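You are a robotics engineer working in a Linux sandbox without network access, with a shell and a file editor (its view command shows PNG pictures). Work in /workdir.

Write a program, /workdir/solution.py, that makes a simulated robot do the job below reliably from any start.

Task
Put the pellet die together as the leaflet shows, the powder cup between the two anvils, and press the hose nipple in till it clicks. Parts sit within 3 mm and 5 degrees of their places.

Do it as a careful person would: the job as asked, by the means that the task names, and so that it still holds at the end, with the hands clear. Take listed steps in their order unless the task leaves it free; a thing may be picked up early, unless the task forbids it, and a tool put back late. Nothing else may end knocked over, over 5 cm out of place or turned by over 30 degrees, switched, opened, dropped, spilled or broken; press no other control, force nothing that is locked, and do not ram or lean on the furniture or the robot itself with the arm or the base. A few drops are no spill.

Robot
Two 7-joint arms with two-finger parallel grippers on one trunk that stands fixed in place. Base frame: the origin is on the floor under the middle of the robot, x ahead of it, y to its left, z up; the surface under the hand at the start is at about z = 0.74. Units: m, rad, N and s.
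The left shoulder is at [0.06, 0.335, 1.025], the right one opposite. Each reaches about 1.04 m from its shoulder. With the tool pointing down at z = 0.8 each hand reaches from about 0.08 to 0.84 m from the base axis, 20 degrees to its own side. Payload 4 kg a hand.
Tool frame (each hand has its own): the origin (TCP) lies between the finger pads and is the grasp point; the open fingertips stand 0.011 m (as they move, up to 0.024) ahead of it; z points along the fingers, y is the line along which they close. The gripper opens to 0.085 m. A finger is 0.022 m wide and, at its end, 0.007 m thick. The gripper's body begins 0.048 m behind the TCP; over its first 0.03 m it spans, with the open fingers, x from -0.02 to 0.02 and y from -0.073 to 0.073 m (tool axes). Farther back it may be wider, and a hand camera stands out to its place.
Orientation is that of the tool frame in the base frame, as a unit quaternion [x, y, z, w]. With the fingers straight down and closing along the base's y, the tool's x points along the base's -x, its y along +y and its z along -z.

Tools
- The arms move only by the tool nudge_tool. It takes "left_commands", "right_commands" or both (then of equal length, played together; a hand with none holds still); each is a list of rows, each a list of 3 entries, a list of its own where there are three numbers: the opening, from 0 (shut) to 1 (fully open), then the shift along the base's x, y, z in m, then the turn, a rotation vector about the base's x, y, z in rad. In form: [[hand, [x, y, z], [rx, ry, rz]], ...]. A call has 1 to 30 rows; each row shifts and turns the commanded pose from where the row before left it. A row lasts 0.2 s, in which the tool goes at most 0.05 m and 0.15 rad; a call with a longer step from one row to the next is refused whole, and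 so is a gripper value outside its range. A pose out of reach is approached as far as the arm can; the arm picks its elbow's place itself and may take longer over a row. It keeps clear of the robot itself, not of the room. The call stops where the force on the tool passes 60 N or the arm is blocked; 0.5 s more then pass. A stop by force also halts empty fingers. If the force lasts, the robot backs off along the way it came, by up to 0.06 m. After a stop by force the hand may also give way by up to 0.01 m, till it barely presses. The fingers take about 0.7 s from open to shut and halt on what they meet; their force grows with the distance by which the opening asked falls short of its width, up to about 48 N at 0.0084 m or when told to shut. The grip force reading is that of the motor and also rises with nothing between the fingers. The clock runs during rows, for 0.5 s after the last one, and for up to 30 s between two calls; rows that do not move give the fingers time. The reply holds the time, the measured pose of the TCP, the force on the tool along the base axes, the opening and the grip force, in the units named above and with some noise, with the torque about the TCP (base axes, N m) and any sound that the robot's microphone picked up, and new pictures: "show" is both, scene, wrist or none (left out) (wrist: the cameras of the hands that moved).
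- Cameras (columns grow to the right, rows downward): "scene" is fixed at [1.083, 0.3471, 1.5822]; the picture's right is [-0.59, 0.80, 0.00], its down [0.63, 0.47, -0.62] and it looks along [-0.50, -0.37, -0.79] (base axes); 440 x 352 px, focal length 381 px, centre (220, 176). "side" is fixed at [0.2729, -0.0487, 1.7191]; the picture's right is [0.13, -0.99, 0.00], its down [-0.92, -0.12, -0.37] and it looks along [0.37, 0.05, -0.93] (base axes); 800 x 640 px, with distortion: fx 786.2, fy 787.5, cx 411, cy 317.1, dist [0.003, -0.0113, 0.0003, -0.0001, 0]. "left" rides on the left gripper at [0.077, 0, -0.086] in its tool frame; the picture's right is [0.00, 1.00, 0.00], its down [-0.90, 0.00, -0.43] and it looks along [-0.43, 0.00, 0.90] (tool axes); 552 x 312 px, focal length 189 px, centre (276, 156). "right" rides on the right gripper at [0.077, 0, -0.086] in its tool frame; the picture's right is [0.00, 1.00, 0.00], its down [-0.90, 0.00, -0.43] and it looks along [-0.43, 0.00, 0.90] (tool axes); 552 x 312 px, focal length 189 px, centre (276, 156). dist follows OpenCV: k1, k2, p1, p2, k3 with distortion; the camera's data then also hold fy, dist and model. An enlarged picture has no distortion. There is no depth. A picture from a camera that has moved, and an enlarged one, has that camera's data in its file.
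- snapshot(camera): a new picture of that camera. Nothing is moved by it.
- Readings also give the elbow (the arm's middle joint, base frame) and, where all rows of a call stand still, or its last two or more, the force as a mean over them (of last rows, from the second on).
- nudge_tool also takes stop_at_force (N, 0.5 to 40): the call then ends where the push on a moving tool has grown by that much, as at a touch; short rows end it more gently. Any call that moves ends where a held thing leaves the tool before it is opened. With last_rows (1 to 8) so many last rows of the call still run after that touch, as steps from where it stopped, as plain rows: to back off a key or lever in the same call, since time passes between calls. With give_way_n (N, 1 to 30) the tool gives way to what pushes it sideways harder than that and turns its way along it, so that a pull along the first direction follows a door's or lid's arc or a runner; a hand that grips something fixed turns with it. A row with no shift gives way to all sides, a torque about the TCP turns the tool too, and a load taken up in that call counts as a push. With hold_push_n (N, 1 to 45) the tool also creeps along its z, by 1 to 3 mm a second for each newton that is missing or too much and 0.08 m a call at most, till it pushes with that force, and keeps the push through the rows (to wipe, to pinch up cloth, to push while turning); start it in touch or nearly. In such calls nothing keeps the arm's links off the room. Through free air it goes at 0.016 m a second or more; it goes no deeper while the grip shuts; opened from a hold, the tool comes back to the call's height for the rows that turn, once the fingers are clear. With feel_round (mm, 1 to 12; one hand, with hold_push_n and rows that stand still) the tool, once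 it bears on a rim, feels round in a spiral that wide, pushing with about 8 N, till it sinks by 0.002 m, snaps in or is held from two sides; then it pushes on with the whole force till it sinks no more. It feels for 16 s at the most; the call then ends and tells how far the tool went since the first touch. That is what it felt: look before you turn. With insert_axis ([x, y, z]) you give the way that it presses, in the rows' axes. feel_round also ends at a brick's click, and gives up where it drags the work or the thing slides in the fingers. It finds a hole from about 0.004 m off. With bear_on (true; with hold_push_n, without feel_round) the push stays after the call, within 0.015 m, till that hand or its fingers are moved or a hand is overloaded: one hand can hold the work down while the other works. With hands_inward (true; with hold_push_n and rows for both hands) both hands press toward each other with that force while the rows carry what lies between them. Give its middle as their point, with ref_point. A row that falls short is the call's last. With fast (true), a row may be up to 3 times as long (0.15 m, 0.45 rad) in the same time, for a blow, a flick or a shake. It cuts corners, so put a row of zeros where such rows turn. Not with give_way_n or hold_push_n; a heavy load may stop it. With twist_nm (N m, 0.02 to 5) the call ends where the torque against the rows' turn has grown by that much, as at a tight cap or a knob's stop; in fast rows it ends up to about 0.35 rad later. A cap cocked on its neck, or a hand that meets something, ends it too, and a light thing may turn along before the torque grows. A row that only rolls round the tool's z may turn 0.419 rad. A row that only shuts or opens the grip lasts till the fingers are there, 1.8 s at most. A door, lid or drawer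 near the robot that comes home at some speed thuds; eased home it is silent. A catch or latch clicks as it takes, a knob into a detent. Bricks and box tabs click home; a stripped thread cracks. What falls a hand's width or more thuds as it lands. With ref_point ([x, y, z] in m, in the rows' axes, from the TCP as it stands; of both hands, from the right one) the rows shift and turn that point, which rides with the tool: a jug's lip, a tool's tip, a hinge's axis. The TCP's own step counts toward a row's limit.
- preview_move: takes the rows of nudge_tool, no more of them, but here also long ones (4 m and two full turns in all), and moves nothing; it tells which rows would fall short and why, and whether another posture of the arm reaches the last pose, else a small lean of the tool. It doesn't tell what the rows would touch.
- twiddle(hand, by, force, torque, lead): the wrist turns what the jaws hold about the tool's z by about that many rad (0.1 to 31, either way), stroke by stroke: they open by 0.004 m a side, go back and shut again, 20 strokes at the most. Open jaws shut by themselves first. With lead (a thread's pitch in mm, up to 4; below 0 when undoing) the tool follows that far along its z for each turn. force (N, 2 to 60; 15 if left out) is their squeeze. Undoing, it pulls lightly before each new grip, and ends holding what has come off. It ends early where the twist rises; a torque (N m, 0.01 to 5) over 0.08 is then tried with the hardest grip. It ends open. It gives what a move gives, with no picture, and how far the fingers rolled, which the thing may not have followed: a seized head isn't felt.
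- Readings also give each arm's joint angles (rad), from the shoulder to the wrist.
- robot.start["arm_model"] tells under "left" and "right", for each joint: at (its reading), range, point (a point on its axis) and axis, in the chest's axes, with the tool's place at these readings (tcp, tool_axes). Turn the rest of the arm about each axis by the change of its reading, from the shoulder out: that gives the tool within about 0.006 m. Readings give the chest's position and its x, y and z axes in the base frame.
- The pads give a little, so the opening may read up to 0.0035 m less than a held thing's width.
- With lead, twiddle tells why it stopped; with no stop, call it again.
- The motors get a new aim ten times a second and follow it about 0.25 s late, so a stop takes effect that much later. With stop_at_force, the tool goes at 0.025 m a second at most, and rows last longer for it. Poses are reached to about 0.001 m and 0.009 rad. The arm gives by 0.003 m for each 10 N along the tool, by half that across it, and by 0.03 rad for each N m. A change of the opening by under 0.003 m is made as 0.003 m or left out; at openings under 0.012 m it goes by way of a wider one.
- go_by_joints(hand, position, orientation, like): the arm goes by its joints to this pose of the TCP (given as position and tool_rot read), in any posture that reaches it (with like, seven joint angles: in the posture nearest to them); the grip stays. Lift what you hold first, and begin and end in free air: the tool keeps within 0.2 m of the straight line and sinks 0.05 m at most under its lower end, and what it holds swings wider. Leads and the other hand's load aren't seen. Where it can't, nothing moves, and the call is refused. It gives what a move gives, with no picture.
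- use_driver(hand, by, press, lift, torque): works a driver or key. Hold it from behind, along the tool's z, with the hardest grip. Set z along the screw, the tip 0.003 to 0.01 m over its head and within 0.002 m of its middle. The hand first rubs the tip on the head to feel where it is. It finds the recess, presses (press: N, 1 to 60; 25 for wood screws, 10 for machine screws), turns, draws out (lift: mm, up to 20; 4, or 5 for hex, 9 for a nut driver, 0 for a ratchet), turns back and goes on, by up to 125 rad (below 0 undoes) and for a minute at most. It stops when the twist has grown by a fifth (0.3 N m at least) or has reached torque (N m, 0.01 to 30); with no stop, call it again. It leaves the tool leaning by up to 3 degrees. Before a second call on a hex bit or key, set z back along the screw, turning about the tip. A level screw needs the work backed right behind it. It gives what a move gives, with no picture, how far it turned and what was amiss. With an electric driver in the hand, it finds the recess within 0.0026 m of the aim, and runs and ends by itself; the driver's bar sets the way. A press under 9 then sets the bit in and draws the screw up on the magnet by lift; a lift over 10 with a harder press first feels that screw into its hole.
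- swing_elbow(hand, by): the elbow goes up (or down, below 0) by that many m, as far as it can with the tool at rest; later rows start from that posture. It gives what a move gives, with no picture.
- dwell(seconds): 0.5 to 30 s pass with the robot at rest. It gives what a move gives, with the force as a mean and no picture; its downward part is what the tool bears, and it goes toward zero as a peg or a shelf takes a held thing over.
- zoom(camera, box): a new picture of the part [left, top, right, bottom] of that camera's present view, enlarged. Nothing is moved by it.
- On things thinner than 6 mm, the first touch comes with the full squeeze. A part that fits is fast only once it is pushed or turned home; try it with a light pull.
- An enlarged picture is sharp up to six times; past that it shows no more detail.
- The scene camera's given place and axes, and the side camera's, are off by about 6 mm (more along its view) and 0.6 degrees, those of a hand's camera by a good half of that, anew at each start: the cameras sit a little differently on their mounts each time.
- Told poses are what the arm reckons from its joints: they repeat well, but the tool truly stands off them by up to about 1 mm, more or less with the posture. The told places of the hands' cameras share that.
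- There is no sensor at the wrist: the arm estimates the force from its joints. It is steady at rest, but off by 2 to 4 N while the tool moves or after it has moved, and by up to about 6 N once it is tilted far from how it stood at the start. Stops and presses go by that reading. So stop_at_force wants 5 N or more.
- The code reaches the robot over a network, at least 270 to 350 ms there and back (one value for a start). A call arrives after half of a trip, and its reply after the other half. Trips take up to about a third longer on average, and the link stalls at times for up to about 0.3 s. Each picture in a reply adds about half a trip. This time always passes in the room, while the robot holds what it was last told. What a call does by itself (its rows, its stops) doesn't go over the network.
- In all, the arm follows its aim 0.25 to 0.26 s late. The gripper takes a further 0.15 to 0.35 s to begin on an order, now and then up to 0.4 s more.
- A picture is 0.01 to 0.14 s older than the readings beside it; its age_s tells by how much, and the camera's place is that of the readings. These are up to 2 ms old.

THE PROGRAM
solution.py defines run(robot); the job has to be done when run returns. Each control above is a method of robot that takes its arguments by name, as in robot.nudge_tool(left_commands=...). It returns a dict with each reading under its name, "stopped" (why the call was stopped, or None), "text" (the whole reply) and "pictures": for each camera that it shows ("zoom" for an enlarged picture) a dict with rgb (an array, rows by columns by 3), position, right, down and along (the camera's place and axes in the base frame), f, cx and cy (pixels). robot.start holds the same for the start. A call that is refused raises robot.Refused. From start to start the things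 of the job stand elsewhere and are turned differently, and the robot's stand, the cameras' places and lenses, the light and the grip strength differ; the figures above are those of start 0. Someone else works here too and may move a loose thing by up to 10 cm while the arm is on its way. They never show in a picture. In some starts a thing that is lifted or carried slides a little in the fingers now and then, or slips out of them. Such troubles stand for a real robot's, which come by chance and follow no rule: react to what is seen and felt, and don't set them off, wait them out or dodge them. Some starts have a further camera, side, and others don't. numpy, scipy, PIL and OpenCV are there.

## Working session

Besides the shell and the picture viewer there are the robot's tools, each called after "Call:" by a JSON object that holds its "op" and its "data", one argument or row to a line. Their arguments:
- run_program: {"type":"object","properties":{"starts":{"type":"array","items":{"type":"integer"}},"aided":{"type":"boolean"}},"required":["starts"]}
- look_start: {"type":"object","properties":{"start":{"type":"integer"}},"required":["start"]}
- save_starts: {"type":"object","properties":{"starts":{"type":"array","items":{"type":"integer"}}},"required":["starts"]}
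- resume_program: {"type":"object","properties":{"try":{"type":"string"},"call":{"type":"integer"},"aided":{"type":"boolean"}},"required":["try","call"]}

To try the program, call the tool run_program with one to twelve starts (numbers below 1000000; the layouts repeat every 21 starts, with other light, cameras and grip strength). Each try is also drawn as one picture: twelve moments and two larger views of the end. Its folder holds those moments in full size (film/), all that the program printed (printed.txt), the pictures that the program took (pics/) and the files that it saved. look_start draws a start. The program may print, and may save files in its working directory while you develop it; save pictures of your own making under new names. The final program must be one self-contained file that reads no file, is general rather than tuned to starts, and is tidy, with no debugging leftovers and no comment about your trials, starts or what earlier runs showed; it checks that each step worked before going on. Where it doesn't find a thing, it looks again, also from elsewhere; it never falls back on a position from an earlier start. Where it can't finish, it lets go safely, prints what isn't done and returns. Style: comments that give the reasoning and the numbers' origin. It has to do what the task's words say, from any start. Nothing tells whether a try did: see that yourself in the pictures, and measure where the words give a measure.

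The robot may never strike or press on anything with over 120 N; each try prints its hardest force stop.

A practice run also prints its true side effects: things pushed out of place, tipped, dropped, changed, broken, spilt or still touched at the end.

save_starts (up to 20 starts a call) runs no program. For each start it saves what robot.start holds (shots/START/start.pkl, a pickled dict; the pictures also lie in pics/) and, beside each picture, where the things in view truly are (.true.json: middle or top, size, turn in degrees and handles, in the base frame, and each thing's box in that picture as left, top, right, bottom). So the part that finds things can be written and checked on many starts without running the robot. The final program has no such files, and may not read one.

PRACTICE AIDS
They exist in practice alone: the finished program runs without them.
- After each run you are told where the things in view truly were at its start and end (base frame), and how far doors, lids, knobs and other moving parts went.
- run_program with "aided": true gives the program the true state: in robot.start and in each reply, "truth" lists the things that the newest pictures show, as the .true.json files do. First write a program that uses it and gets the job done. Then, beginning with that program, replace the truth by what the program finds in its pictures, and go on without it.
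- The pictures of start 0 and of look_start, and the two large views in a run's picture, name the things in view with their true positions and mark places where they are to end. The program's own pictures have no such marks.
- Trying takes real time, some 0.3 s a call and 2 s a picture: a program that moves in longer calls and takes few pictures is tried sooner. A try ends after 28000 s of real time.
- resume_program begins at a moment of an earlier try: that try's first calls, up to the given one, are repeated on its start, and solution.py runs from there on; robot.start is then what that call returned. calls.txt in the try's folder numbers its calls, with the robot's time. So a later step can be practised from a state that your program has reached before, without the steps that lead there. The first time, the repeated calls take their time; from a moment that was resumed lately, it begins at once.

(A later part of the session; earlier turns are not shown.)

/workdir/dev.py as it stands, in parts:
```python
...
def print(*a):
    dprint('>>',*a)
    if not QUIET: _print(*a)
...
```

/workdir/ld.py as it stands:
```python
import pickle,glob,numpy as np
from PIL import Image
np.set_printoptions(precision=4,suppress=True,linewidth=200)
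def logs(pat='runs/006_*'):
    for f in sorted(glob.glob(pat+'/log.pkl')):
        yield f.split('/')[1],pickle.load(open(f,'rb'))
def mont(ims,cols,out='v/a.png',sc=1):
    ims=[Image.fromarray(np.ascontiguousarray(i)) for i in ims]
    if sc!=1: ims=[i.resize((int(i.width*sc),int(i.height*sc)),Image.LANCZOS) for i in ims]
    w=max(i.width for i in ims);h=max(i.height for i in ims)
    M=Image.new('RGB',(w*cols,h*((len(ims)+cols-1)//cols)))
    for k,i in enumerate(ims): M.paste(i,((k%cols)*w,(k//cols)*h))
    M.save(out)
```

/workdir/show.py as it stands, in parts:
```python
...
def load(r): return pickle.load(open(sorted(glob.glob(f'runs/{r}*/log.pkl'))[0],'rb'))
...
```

```bash
cd /workdir && sed -n 1,420p solution.py
```

```text
"""Put the pellet die together in the order of its leaflet.

The nipple is pressed into the port of the base till it clicks. Then the seal and the sleeve go over the boss, an anvil,
the powder cup, the other anvil and the plunger into the sleeve, and the collar over the plunger.

The fits have about 0.25 mm of play a side and chamfers of 1 to 1.6 mm, while the fixed cameras are some 6 mm off, so
only the hand cameras are used. Every part is round: its circles, fitted to the edges in an enlarged picture, give its
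place and its lean. A held part and its seat are measured by the same camera, so that most of the camera's error
cancels. Each step is checked by sight, the nipple also by ear. A part that was moved or has slipped is sought again,
stood up if it has fallen over, and fitted anew.

Lengths are in m, forces in N and angles in rad, unless degrees are named. "The data sheet" is the robot's description.
"""
import re
from dataclasses import dataclass, replace
from itertools import islice, product

import cv2
import numpy as np
from scipy.spatial.transform import Rotation

UP = np.array([0.0, 0.0, 1.0])
STILL = [0.0, 0.0, 0.0]
QUARTER = np.pi / 2
TABLE = 0.74  # height of the table top, from the data sheet
FULL_OPENING = 0.085  # of the jaws, from the data sheet
WRIST = 0.3095  # from the wrist joint to the TCP, by the arm model
BOARD = 0.006  # thickness of the boards that the parts are laid out on


# ---------------------------------------------------------------- the parts

@dataclass(frozen=True)
class Grip:
    """How a standing part is taken."""
    width: float  # what lies between the pads
    depth: float  # how far the fingertips reach below its top
    squeeze: float  # the opening asked falls short of the width by this; 0.0084 gives the full 48 N
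    aside: float = 0.0  # from the part's axis to the middle of the jaws
    give: float = 0.0016  # the opening may read this much under the width while the part is held
    room: float = 0.012  # the jaws come down this much wider than the part


@dataclass(frozen=True)
class Kind:
    """A round part, as a camera sees it."""
    name: str
    radius: float
    height: float
    rings: tuple  # (radius, depth under the top) of the circles that show from above, the outermost first
    colour: str  # of the top ...
    face: float  # ... at this radius
    grip: Grip = None
    shape: tuple = ()  # the (radius, depth) ends of each stretch of the flank, where that is not a plain cylinder

    @property
    def size(self):
        return np.hypot(self.radius, self.height / 2)

    @property
    def flanks(self):
        chamfer = self.rings[0][1]
        return self.shape or (((self.radius, chamfer), (self.radius, self.height - chamfer)),)

    @property
    def rim(self):
        """The part by its outer circle alone, with its colour taken a few pixels inside that."""
        return replace(self, rings=self.rings[:1], face=self.radius - 0.0008)


# The sizes are the parts' own, as measured in enlarged pictures. The boss and the port both belong to the die base and
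# count from the table, so the port's height is that of the base plate. Tall parts are held by their upper 25 mm, flat
# ones as low as the table allows. The thin cup gets the lightest squeeze, the heavy sleeve and plunger the full one.
BOSS = Kind("die base", 0.016, 0.036, ((0.01455, 0), (0.016, 0.0015)), "grey", 0.008)
PORT = Kind("hose port", 0.01, 0.022, ((0.01, 0), (0.00525, 0)), "any", 0.0078)
NIPPLE = Kind("hose nipple", 0.008, 0.041, ((0.008, 0.015), (0.00355, 0), (0.00195, 0)), "brass", 0.0055,
              Grip(0.016, 0.026, 0.016),
              shape=(((0.00355, 0), (0.0047, 0.006)), ((0.004, 0.006), (0.0047, 0.011)),
                     ((0.008, 0.015), (0.008, 0.031)), ((0.004, 0.031), (0.004, 0.0405))))
# The rubber seal would squash if gripped across, so it is taken by its wall. The flat finger in its hole bears on its
# edges, which makes the 9.6 mm wall 12.5 mm wide to the jaws.
SEAL = Kind("base seal", 0.026, 0.005, ((0.026, 0), (0.0174, 0), (0.0164, 0.001)), "grey", 0.0215,
            Grip(0.0125, 0.0055, 0.0125, aside=0.01975, give=0.005))
SLEEVE = Kind("die sleeve", 0.026, 0.058, ((0.026, 0), (0.01785, 0), (0.01625, 0.0016)), "grey", 0.022,
              Grip(0.052, 0.025, 0.012))
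ANVIL = Kind("die anvil", 0.016, 0.014, ((0.016, 0.001), (0.015, 0)), "grey", 0.008, Grip(0.032, 0.0072, 0.006))
CUP = Kind("powder cup", 0.016, 0.012, ((0.016, 0), (0.0151, 0)), "red", 0.008, Grip(0.032, 0.0064, 0.0035))
PLUNGER = Kind("die plunger", 0.016, 0.05, ((0.016, 0.0012), (0.0148, 0)), "grey", 0.008, Grip(0.032, 0.025, 0.012))
COLLAR = Kind("sealing collar", 0.023, 0.01, ((0.023, 0), (0.01735, 0), (0.0163, 0.001)), "red", 0.02,
              Grip(0.046, 0.0075, 0.005))
REST = Kind("seal rest", 0.002, 0.0075, (), "blue", 0.0)  # a short piece of one of the two bars under the seal
# The order of the search: most parts have a 32 mm circle, so the plain anvil comes after those with more to show.
PARTS = (SLEEVE, SEAL, COLLAR, CUP, NIPPLE, PLUNGER, ANVIL)


@dataclass(frozen=True)
class Place:
    """Where a part sits in the finished die."""
    kind: Kind
    level: float  # of its top over the base plate: the heights of the stack added up
    guide: "Place" = None  # what it goes into or over


ON_BOSS, ON_PORT = Place(BOSS, 0.014), Place(PORT, 0.0)
NIPPLE_STEP = Place(NIPPLE, 0.031, ON_PORT)
SLEEVE_STEP = Place(SLEEVE, 0.063, ON_BOSS)
PLUNGER_STEP = Place(PLUNGER, 0.104, SLEEVE_STEP)
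# Panels 2 to 9 of the leaflet; panel 1 is the bare base.
STEPS = [NIPPLE_STEP, Place(SEAL, 0.005, ON_BOSS), SLEEVE_STEP,
         Place(ANVIL, 0.028, SLEEVE_STEP), Place(CUP, 0.040, SLEEVE_STEP), Place(ANVIL, 0.054, SLEEVE_STEP),
         PLUNGER_STEP, Place(COLLAR, 0.073, PLUNGER_STEP)]
PORT_OFFSET = 0.051  # from the middle of the boss to that of the port

# Rounds of pushes, with a look after each round. Push fits take 5 to 45 N, so the force rises by steps to no more than
# is needed. The other parts slide home by their weight and need a nudge only if they hang askew.
PUSH_FITS = {NIPPLE: ((18, 24, 30, 36, 42), (36, 42, 45)), SEAL: ((15, 25, 30), (25, 35, 40), (35, 42))}
NUDGES = ((8,), (15,))


@dataclass(eq=False)
class Thing:
    """A part at a place: the middle of its top face, and its axis from the foot to the top."""
    kind: Kind
    top: np.ndarray
    axis: np.ndarray
    support: float = 0.0  # the share of its outline that lay on edges in the picture

    @property
    def foot(self):
        return self.top - self.axis * self.kind.height

    @property
    def middle(self):
        return self.top - self.axis * self.kind.height / 2

    @property
    def bottom(self):
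        """The height of its lowest point."""
        return self.middle[2] - self.extent(UP) / 2

    @property
    def lean(self):
        """Degrees off upright."""
        return np.degrees(np.arccos(np.clip(self.axis[2], -1, 1)))

    @property
    def fallen(self):
        """Lying or upside down. A part with one side on a board's edge leans less than this and still stands."""
        return self.lean > 25

    @property
    def lying(self):
        return 25 < self.lean < 155

    def extent(self, direction):
        along = min(abs(self.axis @ direction), 1.0)
        return 2 * self.kind.radius * np.sqrt(1 - along ** 2) + self.kind.height * along

    def flipped(self):
        return replace(self, top=self.foot, axis=-self.axis)

    def raised(self, height):
        return replace(self, top=self.top + height * UP)


class Trouble(Exception):
    """A step did not go as it should; it can be tried again."""


class NotFound(Trouble):
    """A search from all sides found nothing."""


# ---------------------------------------------------------------- geometry

@dataclass(frozen=True)
class Pose:
    position: np.ndarray
    rotation: Rotation

    def apply(self, points):
        return self.position + self.rotation.apply(points)

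    def inverse(self):
        back = self.rotation.inv()
        return Pose(-back.apply(self.position), back)

    def carry(self, thing):
        return replace(thing, top=self.apply(thing.top), axis=self.rotation.apply(thing.axis))

    def shifted(self, shift):
        return Pose(self.position + shift, self.rotation)

    def toward(self, other, share):
        turn = (other.rotation * self.rotation.inv()).as_rotvec()
        return Pose(self.position + share * (other.position - self.position),
                    Rotation.from_rotvec(share * turn) * self.rotation)

    @property
    def forward(self):
        """The level direction in which a tool's camera stands out."""
        return unit(self.rotation.apply([1.0, 0, 0]) * [1, 1, 0])

    @property
    def heading(self):
        return np.arctan2(self.forward[1], self.forward[0])


def unit(vector):
    vector = np.asarray(vector, float)
    return vector / np.linalg.norm(vector, axis=-1, keepdims=True)


def apart(a, b):
    """The distance as seen from above."""
    return np.linalg.norm(a[..., :2] - b[..., :2], axis=-1)


def in_work_area(point):
    """Between the table's near edge and the leaflet, whose printed parts must not be taken for real ones."""
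    return 0.3 < point[0] < 0.9


def swing(a, b):
    """The shortest turn from direction a to direction b."""
    cross = np.cross(a, b)
    sine = np.linalg.norm(cross)
    return Rotation.from_rotvec(cross * np.arctan2(sine, a @ b) / max(sine, 1e-12))


def attitude(heading, tilt):
    """Fingers down and swung toward the heading by the tilt, with the camera ahead of them and the jaws level.

    The camera looks back at the fingers by 25 degrees, so at that tilt it looks straight down.
    """
    return Rotation.from_euler("ZYX", [heading, -tilt, np.pi])


def fingertip(opening):
    """How far the tips stand ahead of the TCP. They swing on links, from the data sheet's 0.011 open to 0.024 shut."""
    return 0.011 + np.sqrt(0.0575 ** 2 - (opening / 2 - 0.0057) ** 2) - 0.044


def circle(count):
    angle = np.arange(count) * 2 * np.pi / count
    return np.stack([np.cos(angle), np.sin(angle), 0 * angle], 1)


def either_way(reach, step):
    return np.arange(-round(reach / step), round(reach / step) + 1) * step


def square(reach, step):
    """All shifts on a square grid, shaped to be added to a list of points."""
    return np.stack(np.meshgrid(*[either_way(reach, step)] * 2), -1).reshape(-1, 1, 2)


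def best_first(scored):
    return [thing for _, thing in sorted(scored, key=lambda pair: -pair[0])]


# ---------------------------------------------------------------- measuring in pictures

# A hand camera by the data sheet: its picture size, and its place and axes (right, down, along) in the tool frame.
FRAME = np.array([552, 312])
PITCH = np.radians(25.48)
MOUNT = Pose(np.array([0.0768, 0, -0.0862]), Rotation.from_matrix(
    np.array([[0, 1, 0], [-np.cos(PITCH), 0, -np.sin(PITCH)], [-np.sin(PITCH), 0, np.cos(PITCH)]]).T))

# Supports of a fit. An outline in the wrong place still meets some edges, with up to about half of its length; a part
# in plain view has three quarters or more.
POSSIBLE, LIKELY = 0.55, 0.7


def tool_rotation(picture):
    camera = Rotation.from_matrix(np.array([picture["right"], picture["down"], picture["along"]]).T)
    return camera * MOUNT.rotation.inv()


class View:
    """A hand camera's picture. The robot tells the camera's place on the tool as `told`; it truly sits at `mount`."""

    def __init__(self, picture, told, mount, opening):
        rotation = tool_rotation(picture)
        self.tool = Pose(picture["position"] - rotation.apply(told), rotation)
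        self.set_mount(mount)
        self.opening = opening
        self.f = picture["f"]
        self.centre = np.array([picture["cx"], picture["cy"]]) - 0.5  # OpenCV counts from the first pixel's middle
        self.image = cv2.GaussianBlur(picture["rgb"].astype(np.float32), (0, 0), 0.8)  # against the camera's noise
        self.size = np.array(self.image.shape[1::-1])

    def set_mount(self, mount):
        self.position = self.tool.apply(mount.position)
        self.axes = (self.tool.rotation * mount.rotation).as_matrix()

    def project(self, points):
        local = (points - self.position) @ self.axes
        return local[..., :2] / np.maximum(local[..., 2:], 1e-3) * self.f + self.centre

    def pixel(self, point):
        """The length that one pixel covers at this point."""
        return (point - self.position) @ self.axes[:, 2] / self.f

    def nudged(self, point, pixels):
        return point + self.axes[:, :2] @ pixels * self.pixel(point)

    def on_level(self, point, level):
        """Where the line of sight through the point meets this height."""
        ray = point - self.position
        return self.position + ray * (level - self.position[2]) / ray[2]

    def off_sight(self, point, targets):
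        """How far the point lies beside the lines of sight to the targets."""
        return np.linalg.norm(np.cross(point - self.position, unit(targets - self.position)), axis=-1)

    def sample(self, pixels):
        grid = pixels.reshape(-1, pixels.shape[-2], 2).astype(np.float32)
        colours = cv2.remap(self.image, grid, None, cv2.INTER_LINEAR, borderMode=cv2.BORDER_REPLICATE)
        return colours.reshape(pixels.shape[:-1] + (3,))

    def sees(self, points):
        """Which points are in the picture and not behind the gripper."""
        pixels = self.project(points)
        seen = np.all((pixels > 2) & (pixels < self.size - 3), axis=-1)
        turn = self.tool.rotation.as_matrix()
        eye = (self.position - self.tool.position) @ turn
        ray = (points - self.position) @ turn + 1e-9
        half, tip = self.opening / 2, fingertip(self.opening)
        # The body, each fingertip and its links, as boxes in the tool frame a little larger than the data sheet's.
        boxes = [([-0.04, -0.075, -0.15], [0.022, 0.075, -0.048])]
        for side in (-1, 1):
            boxes.append(([-0.012, side * (half - 0.001), -0.05], [0.012, side * (half + 0.009), tip + 0.001]))
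            boxes.append(([-0.015, side * (half + 0.002), -0.05], [0.015, side * (half + 0.025), tip - 0.02]))
        for corner, opposite in boxes:
            a, b = (corner - eye) / ray, (opposite - eye) / ray
            enter, leave = np.minimum(a, b).max(-1), np.maximum(a, b).min(-1)
            seen &= ~((enter < leave) & (enter < 1) & (leave > 0))
        return seen

    def outline(self, points, tangents):
        """The pixels of points on edges, and the edges' normals in the picture."""
        pixels = self.project(points)
        along = unit(self.project(points + 1e-4 * tangents) - pixels)
        return pixels, along[:, ::-1] * [1, -1]

    def edges(self, pixels, normals, reach):
        """How far along each normal the picture has an edge, and how strong it is.

        A near edge is preferred to a strong one, since the two rims of a chamfer lie only a few pixels apart.
        """
        steps = np.arange(-reach - 1, reach + 1.01, 0.5)
        colours = self.sample(pixels[:, None] + steps[:, None] * normals[:, None])
        slope = np.linalg.norm(colours[:, 2:] - colours[:, :-2], axis=2)
        before, middle, after = slope[:, :-2], slope[:, 1:-1], slope[:, 2:]
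        steps = steps[2:-2]
        peak = (middle >= before) & (middle >= after)
        best = np.argmax(peak * np.sqrt(middle) * np.exp(-(steps / reach) ** 2), axis=1)
        a, b, c = (part[np.arange(len(best)), best] for part in (before, middle, after))
        vertex = np.clip(0.25 * (a - c) / np.minimum(a - 2 * b + c, -1e-3), -0.25, 0.25)  # of the parabola through them
        return steps[best] + vertex, b * peak.any(1)


def fit_outline(view, outline, start, spread, expected=None):
    """The parameters x that lay outline(x) on the picture's edges, and which of its points then lie on one.

    Gauss-Newton steps, in which faint and stray edges weigh less and the reach narrows from 4 to 2 pixels. What the
    picture leaves open stays as expected, give or take `spread`.
    """
    x, spread = np.array(start, float), np.array(spread)
    expected = start if expected is None else expected
    for reach in 4, 3, 3, 2, 2:
        pixels, normals = outline(x)
        offset, strength = view.edges(pixels, normals, reach)
        jacobian = np.stack([((outline(x + d)[0] - pixels) * normals).sum(1) / 1e-5
                             for d in np.eye(len(x)) * 1e-5], 1)
        step = np.zeros(len(x))
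        for _ in range(5):
            weight = np.minimum(strength / 10, 1) / (1 + ((offset - jacobian @ step) * 5 / reach) ** 2)
            step = np.linalg.solve(jacobian.T @ (jacobian * weight[:, None]) + np.diag(spread ** -2),
                                   jacobian.T @ (weight * offset) + (expected - x) / spread ** 2)
        x += step
    # On an edge: under a pixel from it, and the edge steeper than the noise of about 3 grey levels.
    return x, (np.abs(offset - jacobian @ step) < 0.8) & (strength > 3)


def fit_mount(view):
    """Where the camera truly sits on the tool, and the fit's support, from the open fingers.

    The camera is about 4 mm and 0.3 degrees off its told place. The end and the rear edge of each pad lie at known
    places in the tool frame, and the dark pads stand out against the table.
    """
    share = np.linspace(0, 1, 24)[:, None]
    points, tangents = [], []
    for y in (-view.opening / 2, view.opening / 2):
        for a, b in np.array([[[-0.006, y, 0.011], [0.005, y, 0.011]], [[-0.011, y, 0.006], [-0.011, y, -0.016]]]):
            points.append(a + share * (b - a))
            tangents.append(0 * share + unit(b - a))
    points, tangents = np.vstack(points), np.vstack(tangents)
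    # Of all shifts up to about three times the usual one, begin with that which best parts light from dark.
    shifts = np.mgrid[-10:11, -10:11, -13:14].reshape(3, -1).T * 1e-3
    outward = np.sign(points[:, 1:2]) * [0, 0.0008, 0]
    turn = view.tool.rotation.as_matrix().T
    gap, pad = (view.sample(view.project(view.tool.position + (points + side * outward - shifts[:, None]) @ turn))
                for side in (-1, 1))
    start = np.r_[shifts[(gap - pad).mean((1, 2)).argmax()], STILL]

    def mount(x):
        return Pose(MOUNT.position + x[:3], Rotation.from_rotvec(x[3:]) * MOUNT.rotation)

    def outline(x):
        view.set_mount(mount(x))
        return view.outline(view.tool.apply(points), view.tool.rotation.apply(tangents))

    x, on_edge = fit_outline(view, outline, start, [0.004] * 6, np.zeros(6))
    return mount(x), on_edge.mean()


def visible_edges(view, thing, count):
    """Points and tangents of the thing's edges, `count` to a circle; None if less than a third is in sight."""
```

```bash
cd /workdir && cat cups.py; for s in 134 140; do echo "== $s"; cat runs/042_start$s/printed.txt | head -40; ls runs/042_start$s; ls runs/042_start$s/pics | grep -c png; done
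```

```text
# the last picture of each try in which the camera looks down the bore at something red
import sys,json,re,cv2
from ld import *
ims=[]
for d in sorted(glob.glob(f'runs/{sys.argv[1]}_*')):
    best=None
    for f in sorted(glob.glob(d+'/pics/*_zoom.png')):
        j=json.load(open(f[:-3]+'json')); im=np.array(Image.open(f).convert('RGB')); h,w=im.shape[:2]
        c=np.median(im[h//2-25:h//2+25,w//2-25:w//2+25].reshape(-1,3),0)
        if c[0]>1.35*c[1]+3 and c[1]<1.5*c[2]+3 and j['position'][2]>0.96 and j['f']>600: best=(f,im)
    f,im=best; im=np.clip(255*(im/255.)**0.6,0,255).astype(np.uint8)[:,100:450].copy()
    cv2.putText(im,d[-3:]+' #'+f.split('/')[-1][:3],(4,22),0,.7,(255,0,255),2); ims.append(im)
mont(ims,6,'v/a.png',0.6)
== 134
calls.txt
film
film.png
pics
printed.txt
solution.py
94
== 140
calls.txt
film
film.png
pics
printed.txt
solution.py
93
```

```bash
cd /workdir && for s in $(seq 133 144); do echo "== $s"; cat runs/042_start$s/printed.txt | cut -c1-160; done
```

```text
== 133
Trying again: the die sleeve is no longer where it was.
== 134
== 135
Trying again: the powder cup has slipped out of the fingers.
Trying again: the die anvil has slipped out of the fingers.
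Trying again: the die anvil is no longer where it was.
Trying again: the sealing collar has slipped out of the fingers.
== 136
Trying again: the die sleeve is no longer where it was.
== 137
Trying again: the powder cup has slipped out of the fingers.
Trying again: the powder cup is no longer where it was.
Trying again: the die plunger has slipped out of the fingers.
== 138
== 139
Trying again: the die anvil has slipped out of the fingers.
Trying again: the die anvil has slipped out of the fingers.
Trying again: the die anvil is no longer where it was.
Trying again: the die anvil has slipped out of the fingers.
Trying again: the die anvil has slipped out of the fingers.
Trying again: the die anvil has slipped out of the fingers.
== 140
== 141
== 142
Trying again: the sealing collar is no longer where it was.
== 143
== 144
```

```bash
cd /workdir && for s in $(seq 133 144); do cmp solution.py runs/042_start$s/solution.py; done; cat > cups2.py <<'E'
# all enlarged pictures with a red middle, for the named tries
import sys,json,cv2
from ld import *
ims=[]
for s in sys.argv[1:]:
    row=[]
    for f in sorted(glob.glob(f'runs/042_start{s}/pics/*_zoom.png')):
        j=json.load(open(f[:-3]+'json')); im=np.array(Image.open(f).convert('RGB')); h,w=im.shape[:2]
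        c=np.median(im[h//2-25:h//2+25,w//2-25:w//2+25].reshape(-1,3),0)
        if c[0]>1.35*c[1]+3 and c[1]<1.5*c[2]+3 and j['f']>600:
            im=np.clip(255*(im/255.)**0.6,0,255).astype(np.uint8)[:,100:450].copy()
            cv2.putText(im,s+' #'+f.split('/')[-1][:3],(4,22),0,.7,(255,0,255),2); row.append(im)
    print(s,len(row)); ims+=row
mont(ims,6,'v/cups_134_140.png',0.6)
E
python3 cups2.py 134 140
```

```text
134 10
140 11
```

View /workdir/v/cups_134_140.png

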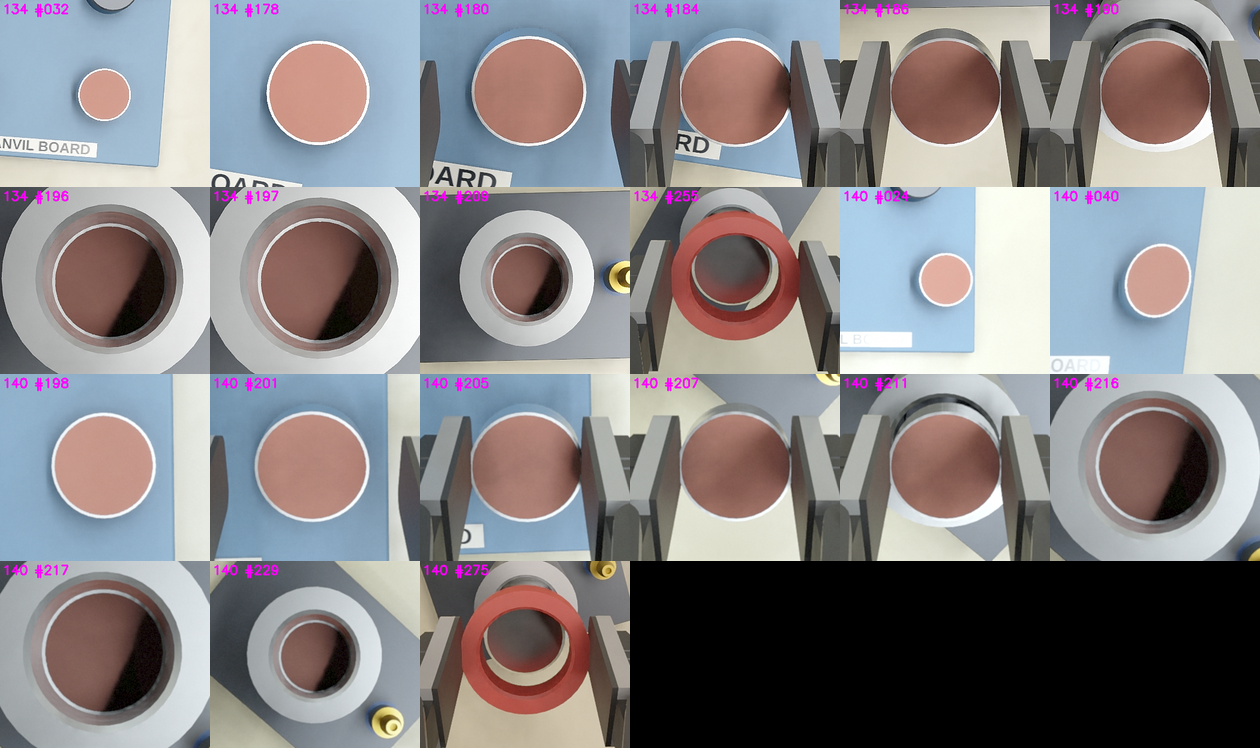

